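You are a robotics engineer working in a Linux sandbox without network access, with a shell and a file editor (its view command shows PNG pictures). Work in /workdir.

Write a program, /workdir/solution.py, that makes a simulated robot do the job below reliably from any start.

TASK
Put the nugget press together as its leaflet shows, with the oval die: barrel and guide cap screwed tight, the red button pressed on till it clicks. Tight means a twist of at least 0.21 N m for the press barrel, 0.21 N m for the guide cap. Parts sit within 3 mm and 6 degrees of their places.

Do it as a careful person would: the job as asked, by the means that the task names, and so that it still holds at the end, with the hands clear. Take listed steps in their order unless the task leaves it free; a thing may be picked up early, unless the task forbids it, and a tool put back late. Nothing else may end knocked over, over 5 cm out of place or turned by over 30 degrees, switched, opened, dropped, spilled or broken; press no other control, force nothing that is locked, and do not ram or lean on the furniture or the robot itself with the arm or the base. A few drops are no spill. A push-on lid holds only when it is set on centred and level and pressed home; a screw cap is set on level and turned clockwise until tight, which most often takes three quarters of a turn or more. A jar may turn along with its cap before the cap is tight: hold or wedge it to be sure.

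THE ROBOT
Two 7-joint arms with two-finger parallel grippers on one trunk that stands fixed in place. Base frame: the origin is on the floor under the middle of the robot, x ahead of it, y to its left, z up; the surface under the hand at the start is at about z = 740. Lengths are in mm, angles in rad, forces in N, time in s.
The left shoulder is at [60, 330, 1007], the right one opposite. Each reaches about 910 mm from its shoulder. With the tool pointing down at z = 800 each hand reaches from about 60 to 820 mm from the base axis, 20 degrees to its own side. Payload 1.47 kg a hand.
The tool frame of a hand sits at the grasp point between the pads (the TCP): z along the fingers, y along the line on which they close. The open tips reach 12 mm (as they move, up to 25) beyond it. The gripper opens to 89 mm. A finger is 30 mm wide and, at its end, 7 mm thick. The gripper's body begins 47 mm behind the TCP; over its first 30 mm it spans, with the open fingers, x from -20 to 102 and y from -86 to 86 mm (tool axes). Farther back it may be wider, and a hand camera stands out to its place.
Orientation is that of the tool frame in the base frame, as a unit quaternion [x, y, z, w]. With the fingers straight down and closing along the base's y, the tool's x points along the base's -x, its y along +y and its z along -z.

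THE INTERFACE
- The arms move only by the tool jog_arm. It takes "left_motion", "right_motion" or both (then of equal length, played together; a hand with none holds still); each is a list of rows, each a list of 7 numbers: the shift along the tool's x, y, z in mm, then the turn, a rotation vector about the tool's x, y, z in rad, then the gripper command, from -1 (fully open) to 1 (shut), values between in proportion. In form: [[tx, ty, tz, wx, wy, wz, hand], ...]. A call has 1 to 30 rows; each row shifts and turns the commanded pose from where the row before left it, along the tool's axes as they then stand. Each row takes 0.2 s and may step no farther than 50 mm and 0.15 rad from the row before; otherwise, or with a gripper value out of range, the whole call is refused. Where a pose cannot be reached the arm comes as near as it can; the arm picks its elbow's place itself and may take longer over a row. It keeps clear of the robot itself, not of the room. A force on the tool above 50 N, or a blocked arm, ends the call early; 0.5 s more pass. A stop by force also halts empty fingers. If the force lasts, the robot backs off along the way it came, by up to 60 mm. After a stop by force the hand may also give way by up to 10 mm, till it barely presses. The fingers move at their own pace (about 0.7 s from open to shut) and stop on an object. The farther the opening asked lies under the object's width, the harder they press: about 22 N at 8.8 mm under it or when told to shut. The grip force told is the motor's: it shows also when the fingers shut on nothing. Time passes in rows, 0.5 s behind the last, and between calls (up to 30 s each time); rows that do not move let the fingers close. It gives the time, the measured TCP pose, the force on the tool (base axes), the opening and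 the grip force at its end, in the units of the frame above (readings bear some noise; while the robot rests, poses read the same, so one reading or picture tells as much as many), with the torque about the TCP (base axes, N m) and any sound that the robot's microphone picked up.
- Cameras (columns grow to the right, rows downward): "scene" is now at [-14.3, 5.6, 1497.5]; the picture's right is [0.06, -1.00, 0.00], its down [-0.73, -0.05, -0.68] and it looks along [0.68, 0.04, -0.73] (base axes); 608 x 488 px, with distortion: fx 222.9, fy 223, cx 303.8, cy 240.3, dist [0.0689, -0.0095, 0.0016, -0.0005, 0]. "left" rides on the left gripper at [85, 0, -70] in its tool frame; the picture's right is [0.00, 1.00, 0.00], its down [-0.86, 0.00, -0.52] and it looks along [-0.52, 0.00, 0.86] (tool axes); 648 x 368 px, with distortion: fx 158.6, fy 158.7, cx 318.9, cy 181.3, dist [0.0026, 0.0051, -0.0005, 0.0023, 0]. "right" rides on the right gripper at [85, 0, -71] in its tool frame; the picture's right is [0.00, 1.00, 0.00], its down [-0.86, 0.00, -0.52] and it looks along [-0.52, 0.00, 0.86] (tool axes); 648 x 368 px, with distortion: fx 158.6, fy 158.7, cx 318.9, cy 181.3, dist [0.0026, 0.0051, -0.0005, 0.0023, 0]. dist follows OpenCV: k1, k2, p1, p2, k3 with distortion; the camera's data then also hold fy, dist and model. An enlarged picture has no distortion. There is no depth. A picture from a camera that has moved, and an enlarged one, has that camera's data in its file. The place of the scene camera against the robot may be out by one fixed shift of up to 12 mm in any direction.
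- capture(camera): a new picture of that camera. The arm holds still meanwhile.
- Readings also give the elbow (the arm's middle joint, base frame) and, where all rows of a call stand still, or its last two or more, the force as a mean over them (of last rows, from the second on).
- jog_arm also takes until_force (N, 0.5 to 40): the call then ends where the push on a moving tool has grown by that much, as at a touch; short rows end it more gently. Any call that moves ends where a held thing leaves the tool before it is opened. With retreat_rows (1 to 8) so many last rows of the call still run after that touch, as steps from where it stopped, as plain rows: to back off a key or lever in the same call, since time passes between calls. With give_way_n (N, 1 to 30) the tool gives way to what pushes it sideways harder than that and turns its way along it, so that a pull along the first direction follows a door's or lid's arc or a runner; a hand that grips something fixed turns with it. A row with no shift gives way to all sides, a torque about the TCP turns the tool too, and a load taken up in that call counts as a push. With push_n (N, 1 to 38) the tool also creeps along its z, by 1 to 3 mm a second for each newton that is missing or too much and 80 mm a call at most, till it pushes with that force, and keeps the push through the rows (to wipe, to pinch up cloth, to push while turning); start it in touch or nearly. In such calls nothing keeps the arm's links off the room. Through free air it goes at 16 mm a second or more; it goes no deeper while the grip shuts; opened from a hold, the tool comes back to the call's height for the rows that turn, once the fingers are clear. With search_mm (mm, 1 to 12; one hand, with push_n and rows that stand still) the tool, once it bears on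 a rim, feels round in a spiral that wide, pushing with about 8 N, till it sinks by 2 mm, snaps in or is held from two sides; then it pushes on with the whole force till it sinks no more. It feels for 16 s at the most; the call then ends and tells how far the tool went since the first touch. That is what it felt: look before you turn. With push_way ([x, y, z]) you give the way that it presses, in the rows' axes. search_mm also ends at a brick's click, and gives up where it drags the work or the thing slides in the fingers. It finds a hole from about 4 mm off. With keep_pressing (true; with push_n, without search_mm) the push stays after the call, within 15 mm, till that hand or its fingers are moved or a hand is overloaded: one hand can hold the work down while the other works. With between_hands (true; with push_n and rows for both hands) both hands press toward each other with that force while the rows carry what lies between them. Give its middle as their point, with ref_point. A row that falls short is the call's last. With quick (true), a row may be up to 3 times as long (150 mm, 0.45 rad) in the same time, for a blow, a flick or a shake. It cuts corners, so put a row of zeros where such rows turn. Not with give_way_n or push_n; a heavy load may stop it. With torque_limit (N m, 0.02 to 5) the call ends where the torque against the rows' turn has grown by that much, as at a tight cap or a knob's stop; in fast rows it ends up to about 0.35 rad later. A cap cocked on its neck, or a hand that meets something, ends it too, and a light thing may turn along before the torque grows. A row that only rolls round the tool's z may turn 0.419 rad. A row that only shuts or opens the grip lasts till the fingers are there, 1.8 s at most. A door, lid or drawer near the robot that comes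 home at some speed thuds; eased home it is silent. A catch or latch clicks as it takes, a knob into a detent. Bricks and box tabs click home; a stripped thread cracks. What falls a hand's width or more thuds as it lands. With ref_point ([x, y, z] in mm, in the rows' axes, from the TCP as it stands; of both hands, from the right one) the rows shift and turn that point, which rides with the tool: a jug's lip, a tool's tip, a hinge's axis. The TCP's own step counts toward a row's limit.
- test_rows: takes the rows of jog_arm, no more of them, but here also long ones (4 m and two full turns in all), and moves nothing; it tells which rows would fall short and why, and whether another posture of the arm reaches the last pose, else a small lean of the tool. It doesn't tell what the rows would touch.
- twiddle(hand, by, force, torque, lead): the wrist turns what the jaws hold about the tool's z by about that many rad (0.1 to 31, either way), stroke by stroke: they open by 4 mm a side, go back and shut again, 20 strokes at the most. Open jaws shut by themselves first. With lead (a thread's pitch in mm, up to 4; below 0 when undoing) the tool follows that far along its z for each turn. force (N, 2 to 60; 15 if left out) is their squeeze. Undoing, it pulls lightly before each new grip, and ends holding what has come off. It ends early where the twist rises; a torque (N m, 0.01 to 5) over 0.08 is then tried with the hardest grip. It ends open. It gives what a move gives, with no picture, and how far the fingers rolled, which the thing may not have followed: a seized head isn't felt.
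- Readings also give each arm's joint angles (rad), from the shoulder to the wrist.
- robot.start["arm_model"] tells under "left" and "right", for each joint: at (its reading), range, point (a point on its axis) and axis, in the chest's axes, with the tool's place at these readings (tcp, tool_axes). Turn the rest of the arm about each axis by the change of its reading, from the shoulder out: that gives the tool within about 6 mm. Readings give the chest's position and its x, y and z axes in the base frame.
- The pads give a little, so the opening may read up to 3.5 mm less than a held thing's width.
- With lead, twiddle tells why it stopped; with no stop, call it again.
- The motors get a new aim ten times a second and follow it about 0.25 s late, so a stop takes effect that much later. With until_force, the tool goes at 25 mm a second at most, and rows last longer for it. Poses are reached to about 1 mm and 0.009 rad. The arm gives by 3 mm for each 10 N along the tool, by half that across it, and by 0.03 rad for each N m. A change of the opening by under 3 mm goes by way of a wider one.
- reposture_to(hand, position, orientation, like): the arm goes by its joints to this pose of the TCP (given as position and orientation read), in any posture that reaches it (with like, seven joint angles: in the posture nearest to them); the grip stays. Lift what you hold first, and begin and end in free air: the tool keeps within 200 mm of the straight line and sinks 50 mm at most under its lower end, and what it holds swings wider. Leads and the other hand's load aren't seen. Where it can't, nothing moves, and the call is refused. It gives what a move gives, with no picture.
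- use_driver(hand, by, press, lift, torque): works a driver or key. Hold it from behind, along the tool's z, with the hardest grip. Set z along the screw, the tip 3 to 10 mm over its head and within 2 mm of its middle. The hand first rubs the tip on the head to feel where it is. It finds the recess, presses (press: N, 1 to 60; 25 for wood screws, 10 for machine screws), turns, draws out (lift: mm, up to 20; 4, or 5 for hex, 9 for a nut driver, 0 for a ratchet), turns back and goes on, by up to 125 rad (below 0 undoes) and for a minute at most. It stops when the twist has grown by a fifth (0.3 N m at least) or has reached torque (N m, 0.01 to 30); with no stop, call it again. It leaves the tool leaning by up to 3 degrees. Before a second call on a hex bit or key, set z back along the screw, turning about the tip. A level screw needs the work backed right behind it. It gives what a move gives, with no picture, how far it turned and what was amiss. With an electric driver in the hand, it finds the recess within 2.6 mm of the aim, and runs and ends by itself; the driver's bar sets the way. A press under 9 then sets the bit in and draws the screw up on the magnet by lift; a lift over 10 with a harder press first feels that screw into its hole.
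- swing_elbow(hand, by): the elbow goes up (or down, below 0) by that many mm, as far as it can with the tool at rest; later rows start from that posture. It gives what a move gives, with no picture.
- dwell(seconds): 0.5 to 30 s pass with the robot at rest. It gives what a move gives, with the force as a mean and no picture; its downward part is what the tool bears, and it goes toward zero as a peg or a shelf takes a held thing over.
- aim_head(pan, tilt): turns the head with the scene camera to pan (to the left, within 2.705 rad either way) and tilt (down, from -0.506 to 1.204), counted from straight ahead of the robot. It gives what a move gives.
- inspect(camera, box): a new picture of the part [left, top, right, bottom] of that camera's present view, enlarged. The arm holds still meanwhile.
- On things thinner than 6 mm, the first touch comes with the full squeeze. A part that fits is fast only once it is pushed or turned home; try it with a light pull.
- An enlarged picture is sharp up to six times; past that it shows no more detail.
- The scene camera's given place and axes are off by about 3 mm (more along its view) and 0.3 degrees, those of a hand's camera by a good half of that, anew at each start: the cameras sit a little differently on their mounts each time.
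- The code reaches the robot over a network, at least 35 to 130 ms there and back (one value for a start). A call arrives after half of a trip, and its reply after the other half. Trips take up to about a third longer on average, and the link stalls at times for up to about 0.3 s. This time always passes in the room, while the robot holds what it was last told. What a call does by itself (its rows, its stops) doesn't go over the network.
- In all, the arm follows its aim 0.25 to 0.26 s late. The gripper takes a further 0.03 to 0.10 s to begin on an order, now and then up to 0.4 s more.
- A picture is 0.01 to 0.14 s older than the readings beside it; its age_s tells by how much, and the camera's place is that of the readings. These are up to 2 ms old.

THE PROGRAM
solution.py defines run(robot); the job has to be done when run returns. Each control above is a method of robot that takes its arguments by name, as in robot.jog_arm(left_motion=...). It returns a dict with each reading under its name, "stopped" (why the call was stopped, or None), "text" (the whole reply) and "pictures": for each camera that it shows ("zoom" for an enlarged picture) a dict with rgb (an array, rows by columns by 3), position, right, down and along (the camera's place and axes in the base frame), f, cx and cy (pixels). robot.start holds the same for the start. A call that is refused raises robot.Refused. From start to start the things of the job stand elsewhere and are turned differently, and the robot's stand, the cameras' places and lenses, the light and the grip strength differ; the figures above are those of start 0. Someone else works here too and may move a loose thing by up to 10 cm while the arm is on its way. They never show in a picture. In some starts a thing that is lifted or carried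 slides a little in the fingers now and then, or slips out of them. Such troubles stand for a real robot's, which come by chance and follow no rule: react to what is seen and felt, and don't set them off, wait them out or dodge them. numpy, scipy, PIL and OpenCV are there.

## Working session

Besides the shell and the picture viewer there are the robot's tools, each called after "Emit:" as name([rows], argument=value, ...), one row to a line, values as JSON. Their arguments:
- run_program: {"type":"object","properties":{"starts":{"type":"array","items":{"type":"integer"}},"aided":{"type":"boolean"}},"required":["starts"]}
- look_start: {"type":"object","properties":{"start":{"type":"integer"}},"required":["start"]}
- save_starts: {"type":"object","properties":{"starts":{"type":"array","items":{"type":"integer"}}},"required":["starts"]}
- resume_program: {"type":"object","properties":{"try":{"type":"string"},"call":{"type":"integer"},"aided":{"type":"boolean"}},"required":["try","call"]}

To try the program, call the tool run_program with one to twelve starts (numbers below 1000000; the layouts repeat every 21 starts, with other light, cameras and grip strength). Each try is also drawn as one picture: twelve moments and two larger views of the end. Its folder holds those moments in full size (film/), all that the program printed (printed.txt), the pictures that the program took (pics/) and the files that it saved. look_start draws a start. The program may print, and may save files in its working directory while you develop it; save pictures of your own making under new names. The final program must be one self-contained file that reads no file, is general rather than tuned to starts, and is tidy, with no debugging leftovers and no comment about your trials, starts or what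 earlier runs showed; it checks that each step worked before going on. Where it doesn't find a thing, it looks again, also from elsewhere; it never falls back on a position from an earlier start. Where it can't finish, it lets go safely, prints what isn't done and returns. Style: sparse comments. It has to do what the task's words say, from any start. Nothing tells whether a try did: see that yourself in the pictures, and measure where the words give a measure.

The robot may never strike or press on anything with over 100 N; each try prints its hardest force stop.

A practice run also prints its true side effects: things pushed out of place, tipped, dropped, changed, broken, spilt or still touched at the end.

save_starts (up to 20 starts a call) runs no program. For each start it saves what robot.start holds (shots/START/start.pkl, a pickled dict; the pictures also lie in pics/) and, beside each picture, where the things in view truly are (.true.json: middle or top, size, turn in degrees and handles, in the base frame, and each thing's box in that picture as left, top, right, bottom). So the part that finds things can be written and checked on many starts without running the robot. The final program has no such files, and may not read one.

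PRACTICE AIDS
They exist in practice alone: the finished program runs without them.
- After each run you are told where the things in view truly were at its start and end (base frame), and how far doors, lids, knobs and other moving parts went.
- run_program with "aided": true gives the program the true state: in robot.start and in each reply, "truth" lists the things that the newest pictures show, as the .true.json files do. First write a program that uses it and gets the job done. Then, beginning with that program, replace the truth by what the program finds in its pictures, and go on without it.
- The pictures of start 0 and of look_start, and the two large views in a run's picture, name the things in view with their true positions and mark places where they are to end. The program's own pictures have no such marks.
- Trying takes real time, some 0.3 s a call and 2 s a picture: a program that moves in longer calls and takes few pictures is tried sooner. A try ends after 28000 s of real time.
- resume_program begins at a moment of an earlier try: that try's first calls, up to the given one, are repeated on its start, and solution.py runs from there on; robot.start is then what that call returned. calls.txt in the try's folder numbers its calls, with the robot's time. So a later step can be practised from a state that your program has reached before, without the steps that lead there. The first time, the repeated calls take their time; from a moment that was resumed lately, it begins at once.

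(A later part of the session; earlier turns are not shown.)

Emit:
run_program(starts=[6], aided=true)

```text
start 6: the program ran to its end; ended at 1238 s after 588 calls; force stops 0; side effects: none; picture: runs/019_start6/film.png
truly, at the start (base frame, mm): catch pan middle [669.0, -102.0, 751.0], turned -91.0 degrees; oval die middle [593.0, 189.0, 758.0], turned -77.0 degrees; press piston middle [708.0, 250.0, 801.0], turned 151.0 degrees; portion sleeve middle [608.0, 117.0, 747.0], turned -167.0 degrees; press handle middle [736.0, -231.0, 747.0], turned 168.0 degrees; press barrel middle [734.0, 161.0, 773.0], turned 78.0 degrees; guide cap middle [525.0, -3.0, 753.0], turned 159.0 degrees; handle button middle [757.0, -131.0, 748.0], turned -54.0 degrees; die board middle [598.0, 232.0, 747.0], turned -97.0 degrees; noodle die middle [603.0, 274.0, 758.0], turned -97.0 degrees
truly, at the end (base frame, mm): catch pan middle [710.0, 31.0, 765.0], turned -90.0 degrees; oval die middle [723.0, 31.0, 793.0], turned -94.0 degrees; press piston middle [723.0, 30.0, 857.0], turned 149.0 degrees; portion sleeve middle [723.0, 30.0, 886.0], turned -172.0 degrees; press handle middle [723.0, 30.0, 900.0], turned -90.0 degrees; press barrel middle [723.0, 30.0, 829.0], turned 66.0 degrees; guide cap middle [723.0, 30.0, 866.0], turned 169.0 degrees; handle button middle [723.0, 30.0, 916.0], turned -24.0 degrees; gold divider middle [568.0, -507.0, 768.0], turned -90.0 degrees; gold divider middle [568.0, -537.0, 768.0], turned -90.0 degrees; divider holder middle [568.0, -522.0, 749.0], turned -90.0 degrees; enamel pot cover middle [598.0, 440.0, 761.0], turned -90.0 degrees; charcoal cartridge middle [588.0, 630.0, 761.0], turned -90.0 degrees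; party box cover middle [628.0, -372.0, 757.0], turned 0.0 degrees; noodle die middle [603.0, 274.0, 758.0], turned -97.0 degrees; oil filter pot middle [723.0, 525.0, 790.0], turned -90.0 degrees
Trying again: the sleeve is not where it was.
The press is put together.
```

```bash
cd /workdir; grep -v "twist\|calib \|at grip\|width" runs/019_start6/log.txt | cut -c1-200
```

```text
stand 0.57 [718.4  24.6 740.   -0.1   0. ] [125. 128. 122.]
survey oval die 0.88 [591.5 183.  754.5 -78.    0. ] cpu 14
survey noodle die 0.81 [613.7 273.2 740.   -0.    0. ] cpu 15
survey die board 0.53 [596.5 226.  740.   83.2   0. ] cpu 22
survey barrel 0.66 [729.8 154.  740.    0.    0. ] cpu 26
survey piston 0.7 [705.3 243.4 740.    0.    0. ] cpu 29
survey guide cap 0.6 [522.7  -7.3 740.   -0.    0. ] cpu 32
survey catch pan 0.43 [ 678.9 -106.5  740.    -0.1    0. ] cpu 41
survey sleeve 0.67 [605.6 110.9 740.   -0.    0. ] cpu 42
survey handle 0.81 [ 729.7 -235.9  740.   -12.5    0. ] cpu 46
survey button 0.63 [ 751.3 -136.1  740.     0.     0. ] cpu 47
calibrated [723.1  30.3 740.   -0.    0. ] [0.75, 0.81, 0.84, 0.73, 0.78, 0.78, 0.85, 0.83] cpu 61
catch pan [36] cpu 61 107.5
survey noodle die 0.8 [606.6 273.9 754.5   0.    0. ] cpu 65
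  options 8 [2.2, 2.3, 2.3] cpu 68
  plan catch pan right 28 az/lean [(0, 42), (0, 42)] [723.6  30.3 754.   -0.    0. ] top 37 cpu 68
  track catch pan 0.71 [ 683.3 -102.2  740.    -0.6    0. ]
      true catch pan [669.0, -102.0, 751.0] -91.0 0 [740.0, 763.0]
  track catch pan 0.67 [ 683.2 -102.3  740.    -0.6    0. ]
      true catch pan [669.0, -102.0, 751.0] -91.0 0 [740.0, 763.0]
  held 0.72 [625.1  30.2 760.3   0.3   0.3] was [624.5  30.  760.7  -0.1   0.2]
      true catch pan [611.0, 31.0, 772.0] -90.0 0 [761.0, 784.0]
  slid [724.7  30.2 757.2   0.1   0.1] [-0.5 -0.1 -0.5]
  lowered [724.   31.3 753.6   0.1   0.3] [-0.3 -0.6  0.3]
  examine catch pan 0.61 [723.6  30.3 754.3   0.1   0.5] [76] cpu 92
      true catch pan [710.0, 32.0, 765.0] -90.0 0 [754.0, 777.0]
oval die [76] cpu 92 181.4
  options 61 [1.5, 1.5, 1.6] cpu 97
  plan oval die left 52.5 az/lean [(-8, 25), (-20, 25)] [723.1  30.3 803.  -90.    0. ] top 65 cpu 98
  track oval die 0.82 [593.3 189.2 754.5 -77.    0. ]
      true oval die [593.0, 189.0, 758.0] -77.0 0 [755.0, 761.0]
  track oval die 0.67 [593.  189.1 754.5 -76.7   0. ]
      true oval die [593.0, 189.0, 758.0] -77.0 0 [755.0, 761.0]
  held 0.87 [723.1  30.  819.8 -90.4   1.4] was [722.5  30.3 819.2 -90.1   0.4]
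      true oval die [723.0, 30.0, 823.0] -90.0 0 [819.0, 826.0]
  lowered [723.1  30.5 804.9 -90.3   0.4] [0.5 0.6 0.3]
  examine oval die 0.79 [723.   30.9 790.3  86.5   0.9] [122] cpu 102
      true oval die [723.0, 31.0, 793.0] -93.0 0 [790.0, 796.0]
barrel [122] cpu 102 276.3
  options 279 [0.4, 0.5, 0.5] cpu 107
  plan barrel left 55.5 az/lean [(20, 30), (10, 30)] [723.1  30.3 802.  -80.    0. ] top 80 cpu 108
  track barrel 0.58 [733.9 161.1 740.    0.    0. ]
      true press barrel [734.0, 161.0, 773.0] 78.0 0 [740.0, 806.0]
  track barrel 0.52 [734.  161.  740.    0.1   0. ]
      true press barrel [734.0, 161.0, 773.0] 78.0 0 [740.0, 806.0]
  held 0.59 [724.6  30.1 820.7  -9.8   0.4] was [724.5  30.2 820.1  -9.8   0.2]
      true press barrel [724.0, 30.0, 853.0] 68.0 0 [820.0, 887.0]
  slid? 0.65 [724.6  30.1 820.7  -9.8   0.4]
  lowered [722.   29.8 802.5 -10.3   0.2] [ 1.7  0.7 -3.6]
  tight after 751
  examine barrel 0.66 [723.1  30.5 796.5  -0.    0.3] [255] cpu 117
      true press barrel [723.0, 30.0, 829.0] 66.0 0 [796.0, 862.0]
piston [255] cpu 117 542.5
  options 574 [0.0, 0.0, 0.1] cpu 122
  plan piston left 9.5 az/lean [(-20, 30), (-20, 30)] [723.1  30.3 796.   -0.    0. ] top 138 cpu 122
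  track piston 0.75 [707.7 250.6 740.    0.    0. ]
      true press piston [708.0, 250.0, 801.0] 151.0 0 [740.0, 862.0]
  track piston 0.74 [707.9 250.5 740.    0.    0. ]
      true press piston [708.0, 250.0, 801.0] 151.0 0 [740.0, 862.0]
  held 0.39 [723.3  29.4 876.   -0.    0.2] was [723.2  29.3 876.   -0.    0.2]
      true press piston [723.0, 30.0, 937.0] 151.0 0 [876.0, 998.0]
  slid? 0.45 [723.3  29.4 876.   -0.    0.2]
  lowered [724.   30.4 799.1  -0.1   0.2] [-1.  -0.1 -1.4]
  examine piston 0.58 [722.1  30.4 796.5  -0.    0.3] [303] cpu 148
      true press piston [723.0, 30.0, 857.0] 148.0 0 [796.0, 918.0]
guide cap [303] cpu 148 631.1
  options 616 [0.4, 0.4, 0.4] cpu 154
  plan guide cap right 62.5 az/lean [(50, 35), (60, 35)] [723.1  30.3 859.  -60.    0. ] top 194 cpu 155
  track guide cap 0.8 [525.   -2.5 740.   -0.    0. ]
      true guide cap [525.0, -3.0, 753.0] 159.0 0 [740.0, 766.0]
  track guide cap 0.81 [525.1  -2.3 740.   -0.1   0. ]
      true guide cap [525.0, -3.0, 753.0] 159.0 0 [740.0, 766.0]
  held 0.7 [723.7  28.2 934.3  10.4   0.1] was [723.7  28.4 934.4  10.4   0. ]
      true guide cap [724.0, 28.0, 947.0] 170.0 0 [934.0, 960.0]
  lowered [723.2  30.8 859.4  10.4   0.1] [ 0.6 -1.5 -0.2]
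  tight after 721
  examine guide cap 0.73 [722.8  30.  853.3   0.    0.4] [416] cpu 160
      true guide cap [723.0, 30.0, 866.0] 169.0 0 [853.0, 879.0]
sleeve [416] cpu 160 884.9
  options 1174 [1.8, 1.8, 1.8] cpu 164
  plan sleeve right 19 az/lean [(70, 35), (50, 35)] [723.1  30.3 879.  -20.    0. ] top 194 cpu 165
  track sleeve 0.0 False
      true portion sleeve [555.0, 101.0, 747.0] -170.0 0 [740.0, 754.0]
TROUBLE [428] [('right', array([606.3, 112.8, 804.5,  70. , 145.3]), 41.5)]
Trying again: the sleeve is not where it was.
sleeve [428] cpu 165 910.5
  suspects [(np.float64(0.66), array([557.6, 101.4, 738.5,  -7. ,   2.6])), (np.float64(0.64), array([555.6, 101.3, 740.8,  -5.9,   4.2])), (np.float64(0.64), array([556. , 101.2, 740.6,  -7.1,   2.7]
      true portion sleeve [555.0, 101.0, 747.0] -170.0 0 [740.0, 754.0]
  examine sleeve 0.8 [554.7 100.8 739.8   0.8   1.3] [440] cpu 196
      true portion sleeve [555.0, 101.0, 747.0] -170.0 0 [740.0, 754.0]
  options 1678 [1.5, 1.5, 1.5] cpu 199
  plan sleeve right 19 az/lean [(41, 35), (40, 35)] [723.1  30.3 879.   -0.    0. ] top 194 cpu 200
  track sleeve 0.78 [554.8 100.8 739.8   0.5   1.3]
      true portion sleeve [555.0, 101.0, 747.0] -170.0 0 [740.0, 754.0]
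  track sleeve 0.78 [555.  100.8 739.8   0.    1.3]
      true portion sleeve [555.0, 101.0, 747.0] -170.0 0 [740.0, 754.0]
  held 0.87 [723.   31.9 933.5  -0.2   0.5] was [722.8  31.8 933.4  -0.1   0.1]
      true portion sleeve [723.0, 32.0, 941.0] -172.0 1 [934.0, 948.0]
  lowered [723.   30.4 879.1   0.    0.3] [ 0.4 -0.2  0.9]
  examine sleeve 0.85 [723.3  30.6 879.4  -0.    0.2] [477] cpu 203
      true portion sleeve [723.0, 30.0, 886.0] -172.0 0 [879.0, 893.0]
handle [477] cpu 203 1028.5
  options 3 [4.0, 4.0, 4.5] cpu 206
  plan handle right 22 az/lean [(-13, 49), (90, 49)] [723.1  30.3 893.   90.    0. ] top 194 cpu 206
  track handle 0.69 [ 735.5 -230.7  740.   -12.     0. ]
      true press handle [736.0, -231.0, 747.0] 168.0 0 [740.0, 754.0]
  track handle 0.71 [ 735.6 -230.8  740.   -12.     0. ]
      true press handle [736.0, -231.0, 747.0] 168.0 0 [740.0, 754.0]
  held 0.64 [723.6  30.4 936.6  89.6   0.3] was [723.6  30.1 936.1  89.6   0.3]
      true press handle [723.0, 30.0, 943.0] -90.0 0 [936.0, 950.0]
  slid? 0.7 [723.6  30.3 938.6  89.6   0.3]
  lowered [722.8  31.  895.6  90.1   0.2] [ 0.9 -0.3  0.9]
  examine handle 0.71 [722.9  30.7 894.   90.    0.6] [525] cpu 211
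      true press handle [723.0, 31.0, 900.0] -90.0 0 [893.0, 907.0]
button [525] cpu 211 1108.8
  options 616 [0.6, 0.6, 0.6] cpu 214
  plan button right 21 az/lean [(30, 35), (60, 35)] [723.1  30.3 908.   30.    0. ] top 194 cpu 215
  track button 0.82 [ 757.2 -130.9  740.     0.     0. ]
      true handle button [757.0, -131.0, 748.0] -54.0 0 [740.0, 756.0]
  track button 0.83 [ 757.1 -130.9  740.     0.     0. ]
      true handle button [757.0, -131.0, 748.0] -54.0 0 [740.0, 756.0]
  held 0.84 [724.3  29.2 933.3  30.    0.5] was [724.2  29.3 933.6  30.    0.4]
      true handle button [724.0, 29.0, 942.0] -24.0 0 [934.0, 950.0]
   #564 heard snap
  lowered [723.1  29.5 907.4  30.    0.3] [-0.7  0.  -1.4]
  examine button 0.83 [723.7  29.9 907.6  -0.    1.1] [574] cpu 219
      true handle button [723.0, 30.0, 916.0] -24.0 0 [908.0, 924.0]
  examine catch pan 0.63 [723.9  30.8 753.6   0.1   0.9] [580] cpu 242
      true catch pan [710.0, 31.0, 765.0] -90.0 0 [754.0, 777.0]
  examine handle 0.69 [722.3  30.6 894.9  90.3   1.3] [586] cpu 243
      true press handle [723.0, 30.0, 900.0] -90.0 0 [893.0, 907.0]
The press is put together.
```

```bash
cd /workdir && ls && cat build.sh && wc -l src/*.py dev/*.py
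```

```text
__pycache__
build.sh
dev
pics
runs
shots
solution.py
src
src_v1
start0
tr.py
#!/bin/bash
# build.sh dev [extra.py] | final
cd /workdir
if [ "$1" = final ]; then cat src/*.py | grep -v '# DBG$' > solution.py
else cat src/*.py dev/hooks.py $2 > solution.py; fi
python -m py_compile solution.py && wc -l solution.py
   275 src/a_geom.py
    64 src/b_models.py
   377 src/c_vision.py
   237 src/d_motion.py
   189 src/e_bench.py
   192 src/f_plan.py
   351 src/g_job.py
    68 dev/S.py
    15 dev/after.py
    57 dev/dims.py
    41 dev/hooks.py
   132 dev/lib0.py
    17 dev/mont.py
    22 dev/parts.py
    18 dev/stats.py
    25 dev/t1.py
    10 dev/t2.py
     8 dev/tsurvey.py
    37 dev/util.py
  2135 total
```

```bash
cd /workdir && cat src/a_geom.py src/b_models.py
```

```text
"""Assembles the nugget press: pan, oval die, barrel, piston, cap, sleeve, handle, button.

Things are found by fitting edge models to enlarged pictures. The press stands too far away for an
upright hand, so the hands work leaning forward, with their cameras looking down on what they hold.
Lengths are in mm and angles in degrees.
"""
import itertools
from dataclasses import dataclass, replace
from functools import cache, cached_property

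import cv2
import numpy as np
from scipy.spatial.transform import Rotation

TABLE = 740.0
UP = np.array([0.0, 0.0, 1.0])
SIDE = {"left": 1, "right": -1}


# ---------------------------------------------------------------- poses

def shift(x=0.0, y=0.0, z=0.0):
    pose = np.eye(4)
    pose[:3, 3] = x, y, z
    return pose


def spin(rotvec):
    pose = np.tile(np.eye(4), (*np.shape(rotvec)[:-1], 1, 1))
    pose[..., :3, :3] = Rotation.from_rotvec(rotvec, degrees=True).as_matrix()
    return pose


def yaw(angle):
    return spin(np.multiply.outer(angle, [0, 0, 1]))


def pitch(angle):
    return spin(np.multiply.outer(angle, [0, 1, 0]))


def inv(pose):
    return np.linalg.inv(pose)


def place(pose):
    return pose[..., :3, 3].copy()


def carry(pose, points):
    """Points moved by a pose, or by each of a stack of poses."""
    origin = place(pose) if pose.ndim == 2 else place(pose)[:, None]
    return np.asarray(points, float) @ pose[..., :3, :3].swapaxes(-1, -2) + origin


def about(point, turn):
    return shift(*point) @ turn @ shift(*-np.asarray(point, float))


def heading(pose):
    return np.degrees(np.arctan2(pose[1, 0], pose[0, 0]))


def tilt(pose):
    return np.degrees(np.arccos(np.clip(pose[..., 2, 2], -1, 1)))


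def turn_between(a, b):
    return Rotation.from_matrix(a[:3, :3].T @ b[:3, :3]).as_rotvec(degrees=True)


def blend(a, b, share):
    pose = a @ spin(np.multiply.outer(share, turn_between(a, b)))
    pose[..., :3, 3] = place(a) + np.multiply.outer(share, place(b) - place(a))
    return pose


def raised(pose, height):
    return shift(z=height) @ pose


def turned(pose, pivot, angle):
    return about(pivot, yaw(angle)) @ pose


def wrap(angle, period=360):
    return (angle + period / 2) % period - period / 2


def ramp(value, start, full):
    return np.clip((value - start) / (full - start), 0, 1)


def norm(vectors):
    return np.linalg.norm(vectors, axis=-1)


def unit(vectors):
    return vectors / np.maximum(norm(vectors), 1e-9)[..., None]


# ---------------------------------------------------------------- shapes
# A shape has a signed distance and edges: rows of point, tangent and the radius it is rounded by.

def loop(outline, z, spacing, radius=0.0):
    closed = np.vstack([outline, outline[:1]])
    along = np.r_[0, np.cumsum(norm(np.diff(closed, axis=0)))]
    at = np.linspace(0, along[-1], max(16, int(along[-1] / spacing)), endpoint=False)

    def sample(s):
        s = s % along[-1]
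        return np.c_[np.interp(s, along, closed[:, 0]), np.interp(s, along, closed[:, 1]), np.full(len(s), z)]

    return np.c_[sample(at), unit(sample(at + 0.5) - sample(at - 0.5)), np.full(len(at), radius)]


def ellipse(a, b):
    t = np.linspace(0, 2 * np.pi, 180, endpoint=False)
    return np.c_[a * np.cos(t), b * np.sin(t)]


def extruded(flat, z, z0, z1):
    high = np.abs(z - (z0 + z1) / 2) - (z1 - z0) / 2
    return np.minimum(np.maximum(flat, high), 0) + np.hypot(np.maximum(flat, 0), np.maximum(high, 0))


class Lathe:
    """A closed (radius, height) profile, turned. Corners listed in `faint` give no edge."""

    def __init__(self, *profile, faint=()):
        self.profile, self.faint = np.array(profile, float), faint

    def distance(self, p):
        r, z = np.hypot(p[..., 0], p[..., 1]), p[..., 2]
        least, inside = np.inf, False
        for (r0, z0), (r1, z1) in zip(self.profile, np.roll(self.profile, -1, 0)):
            if r0 == r1 == 0:
                continue
            t = np.clip(((r - r0) * (r1 - r0) + (z - z0) * (z1 - z0)) / ((r1 - r0) ** 2 + (z1 - z0) ** 2), 0, 1)
            least = np.minimum(least, np.hypot(r - r0 - t * (r1 - r0), z - z0 - t * (z1 - z0)))
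            if z0 != z1:
                inside = inside ^ (((z0 > z) != (z1 > z)) & (r < r0 + (z - z0) * (r1 - r0) / (z1 - z0)))
        return np.where(inside, -least, least)

    def edges(self, spacing):
        rows = [loop(ellipse(r, r), z, spacing) for i, (r, z) in enumerate(self.profile)
                if r > 0 and i not in self.faint]
        for (r0, z0), (r1, z1) in zip(self.profile, self.profile[1:]):
            if r0 == r1 > 0 and z1 > z0:
                rows += [[[0, 0, z, 0, 0, 1, r0]] for z in np.arange(z0 + spacing / 2, z1, spacing)]
        return np.vstack(rows)


class Slab:
    """A box with its upright corners rounded by `corner` and all edges by `fillet`; its foot or top may be faint."""

    def __init__(self, x, y, z, corner=0.0, fillet=0.0, faint=()):
        self.middle, self.faint = np.array([np.mean(x), np.mean(y)]), faint
        self.corner, self.fillet, self.z = max(corner, fillet), fillet, z
        self.core = np.array([np.ptp(x), np.ptp(y)]) / 2 - self.corner

    def distance(self, p):
        q = np.abs(p[..., :2] - self.middle) - self.core
        flat = norm(np.maximum(q, 0)) + np.minimum(q.max(-1), 0) - self.corner + self.fillet
        return extruded(flat, p[..., 2], self.z[0] + self.fillet, self.z[1] - self.fillet) - self.fillet

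    def edges(self, spacing):
        t = np.radians(np.arange(2.5, 360, 5))
        ring = np.c_[np.cos(t), np.sin(t)]
        outline = self.middle + np.sign(ring) * self.core + ring * (self.corner - self.fillet + 1e-3)
        levels = self.z[0] + self.fillet, self.z[1] - self.fillet
        return np.vstack([loop(outline, z, spacing, self.fillet) for i, z in enumerate(levels) if i not in self.faint])


class Bore:
    """An upright hole of elliptic section."""

    def __init__(self, a, b, z):
        self.a, self.b, self.z = a, b, z

    def distance(self, p):
        flat = (np.hypot(p[..., 0] / self.a, p[..., 1] / self.b) - 1) * min(self.a, self.b)
        return extruded(flat, p[..., 2], self.z[0] - 2, self.z[1] + 2)

    def edges(self, spacing):
        return np.vstack([loop(ellipse(self.a, self.b), z, spacing / 2) for z in self.z])


class Thing:
    """A rigid thing with its origin on its axis, at its foot.

    `paint` gives colours at points of its skin, `marks` those that show only while it lies about.
    `period` is the turn after which it looks the same again, 0 if it is round; it `flips` if it has no right way up.
    """

    def __init__(self, name, solids, holes=(), paint=(), marks=(), period=0, flips=False, spacing=3.0):
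        self.name, self.solids, self.holes, self.spacing = name, solids, holes, spacing
        self.paint, self.marks, self.period, self.flips = paint, marks, period, flips
        edges = np.vstack([shape.edges(spacing) for shape in (*solids, *holes)])
        rounded = edges[edges[:, 6] > 0]
        self.edges = np.vstack([edges, rounded * [1, 1, 1, 1, 1, 1, -1]])
        reach = np.abs(edges[:, 6:]) * np.sqrt(1 - np.minimum(edges[:, 3:6] ** 2, 1))
        self.low, self.high = (edges[:, :3] - reach).min(0), (edges[:, :3] + reach).max(0)
        self.middle, self.radius = (self.low + self.high) / 2, norm(self.high - self.low) / 2

    def distance(self, p):
        d = np.min([solid.distance(p) for solid in self.solids], 0)
        for hole in self.holes:
            d = np.maximum(d, -hole.distance(p))
        return d

    @cached_property
    def skin(self):
        """Points all over the surface, in random order, so that the first few stand for all."""
        points = filled(zip(self.low, self.high), self.spacing / 2)
        return np.random.default_rng(0).permutation(points[np.abs(self.distance(points)) < self.spacing / 4])

    def tidy(self, pose):
        """Of the poses that look alike, the one that is the right way up and has its y axis level."""
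        if self.flips and tilt(pose) > 90:
            pose = pose @ about(self.middle, pitch(180))
        if not self.period and 3 < tilt(pose) < 177:
            pose = pose @ yaw(np.degrees(np.arctan2(-pose[2, 1], -pose[2, 0])))
        return pose


def dots(radius, z, count=12):
    t = np.linspace(0, 2 * np.pi, count, endpoint=False)
    return [(radius * np.cos(a), radius * np.sin(a), z) for a in t]


def lattice(xs, ys, zs):
    return np.stack(np.meshgrid(xs, ys, zs, indexing="ij"), -1).reshape(-1, 3).astype(float)


def filled(box, spacing):
    return lattice(*(np.linspace(low, high, int(np.ceil((high - low) / spacing)) + 1) for low, high in box))


def faces(boxes, spacing):
    """Points all over the faces of boxes."""
    blocks = [(filled(box, spacing), np.array(box)) for box in boxes]
    return np.vstack([points[np.any(points[..., None] == box, axis=(1, 2))] for points, box in blocks])


def clearance(points, things, enough=30):
    """The least distance from the points to the (thing, pose) pairs, if that is less than enough."""
    for thing, pose in things:
        local = carry(inv(pose), points)
        local = local[np.all((local > thing.low - enough) & (local < thing.high + enough), 1)]
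        if len(local):
            enough = min(enough, thing.distance(local).min())
    return enough


class Relief:
    """The heights of the things on the table, on a 2 mm grid, each widened by a margin."""

    def __init__(self, things, margin=0):
        self.heights = np.full((550, 800), TABLE, np.float32)
        for thing, pose in things:
            points = carry(pose, thing.skin)
            np.maximum.at(self.heights, self.cells(points), points[:, 2])
        self.heights = cv2.dilate(self.heights, cv2.getStructuringElement(cv2.MORPH_ELLIPSE, (margin | 1,) * 2))

    @staticmethod
    def cells(points):
        return np.clip(points[..., 0] / 2, 0, 549).astype(int), np.clip(points[..., 1] / 2 + 400, 0, 799).astype(int)

    def under(self, points):
        return self.heights[self.cells(points)]

    def rise(self, points):
        """How far a set of points has to rise to rest on top."""
        return np.max(self.under(points) - points[..., 2], -1)

# ---------------------------------------------------------------- the kit

STAND = Thing("stand", [
    Lathe((21, 46), (41, 46), (43, 48), (43, 62), (41, 64), (30.7, 64), (28.7, 62), (28.7, 55), (27.1, 55),
          (27.1, 50), (21, 50), faint=(0, 6, 7, 8)),
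    Slab((-75, 55), (-65, 65), (0, 14), 16, 2),
    Slab((-15, 15), (41, 56), (10, 62), 2, 2), Slab((-15, 15), (-56, -41), (10, 62), 2, 2)],
    paint=[("red", dots(35, 64) + list(lattice([-62, -50], [-52, 52], [14])))], period=360, spacing=4)
PAN = Thing("catch pan",
            [Slab((-42, 42), (-37.8, 37.8), (0, 20.7), 8.5), Slab((-62, -42), (-11.5, 11.5), (14.5, 15.5), faint=(0,)),
             Slab((-68.8, -61.4), (-13.8, 13.8), (6.5, 23), 1.5, 1.5)],
            [Slab((-41, 41), (-36.8, 36.8), (1, 20.7), 7.5, faint=(0,)),
             Slab((-35.5, 35.5), (-33.5, 33.5), (2.2, 23), 3.7, faint=(1,))],
            [("black", lattice([-66, -64], [-9, 0, 9], [23])),
             ("steel", [*lattice([-20, 20], [-20, 20], [2]), *lattice([-55, -49], [-5, 5], [15.5])])], period=360)
DIE = Thing("oval die", [Lathe((0, 0), (26.5, 0), (26.5, 6), (0, 6))], [Bore(19, 13.2, (0, 6))],
            [("yellow", dots(23, 6))], [("plain", dots(4, 3, 6))], period=180, flips=True)
NOODLE_DIE = Thing("noodle die", DIE.solids, paint=DIE.paint, flips=True)
BOARD = Thing("die board", [Slab((-85, 85), (-36, 36), (0, 7), 1, 1), Slab((-78, 78), (15, 21), (6, 14.5)),
                            Slab((-78, 78), (-21, -15), (6, 14.5))],
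              paint=[("wood", lattice([-75, 0, 75], [-30, 30], [7]))], period=180, spacing=6)
BARREL = Thing("barrel", [Lathe((25.5, 0), (27.5, 0), (27.5, 8), (29.5, 10), (29.5, 26), (28, 27.7), (28, 65),
                                (27, 66), (25.5, 66), faint=(2, 3, 6))],
               paint=[("steel", dots(26, 66) + dots(28, 45))])
PISTON = Thing("piston", [Lathe((0, 0), (23, 0), (24, 1), (24, 14), (5, 14), (5, 120), (3.4, 122), (0, 122),
                                faint=(1,))],
               marks=[("white", dots(17, 14))])
CAP = Thing("guide cap", [Lathe((28.5, 0), (31.3, 0), (31.3, 10.7), (29.6, 12.5), (17, 12.5), (17, 25), (16, 26),
                                (5.5, 26), (5.5, 9), (28.5, 9), faint=(4, 5))],
            paint=[("black", dots(24, 12.5) + dots(11, 26))])
SLEEVE = Thing("sleeve", [Lathe((6.6, 0), (9.5, 0), (9.5, 14), (6.6, 14), (5.6, 13), (5.6, 1))],
               paint=[("green", dots(8, 14) + dots(9.5, 7))], flips=True, spacing=1.5)
HANDLE = Thing("handle", [Slab((-54, 54), (-11, 11), (0, 14), 5, 3.5)], [Bore(5.6, 5.6, (0, 14))],
               [("wood", lattice([-44, -28, -12, 12, 28, 44], [-5, 5], [13]))], [("dark", dots(2, 14, 4))],
               period=180, flips=True)
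BUTTON = Thing("button", [Lathe((5.5, 0), (10.5, 0), (10.5, 12), (8, 15.5), (0, 15.5), (0, 10), (5.5, 10))],
               paint=[("red", dots(5, 15.5, 6) + dots(10.5, 6))], spacing=1.5)
LEAFLET = Thing("leaflet", [Slab((0, 30), (-190, 210), (0, 330))], spacing=16)
NEIGHBOURS = Thing("other kits", [Slab((-260, 130), (-600, -300), (0, 45)), Slab((-260, 130), (275, 600), (0, 45)),
                                  Slab((-260, 130), (385, 600), (0, 105))], spacing=50)


# ---------------------------------------------------------------- the hand

def tip_depth(opening):
    return np.interp(opening, [20, 40, 60, 75, 89], [25, 23.5, 20, 16.5, 12])


def finger_boxes(opening):
    y, z = opening / 2, tip_depth(opening)
    half = [((-15, 15), (y, y + 7), (z - 38, z)), ((-9, 9), (y + 7, y + 14), (z - 40, z - 7)),
            ((-14, 14), (y + 1, y + 22), (z - 56, z - 38)), ((-8, 8), (y + 14, y + 43), (z - 85, z - 48))]
    return half + [(x, (-y[1], -y[0]), z) for x, y, z in half]


PALM = [((-22, 22), (-46, 46), (-80, -47)), ((-36, 36), (-46, 46), (-150, -80))]
CAMERA_AND_WRIST = [((66, 103), (-15, 15), (-100, -55)), ((-45, 45), (-45, 45), (-290, -150))]



@cache
def hand_skin(opening, spacing=10):
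    return faces(finger_boxes(opening) + PALM + CAMERA_AND_WRIST, spacing)
```

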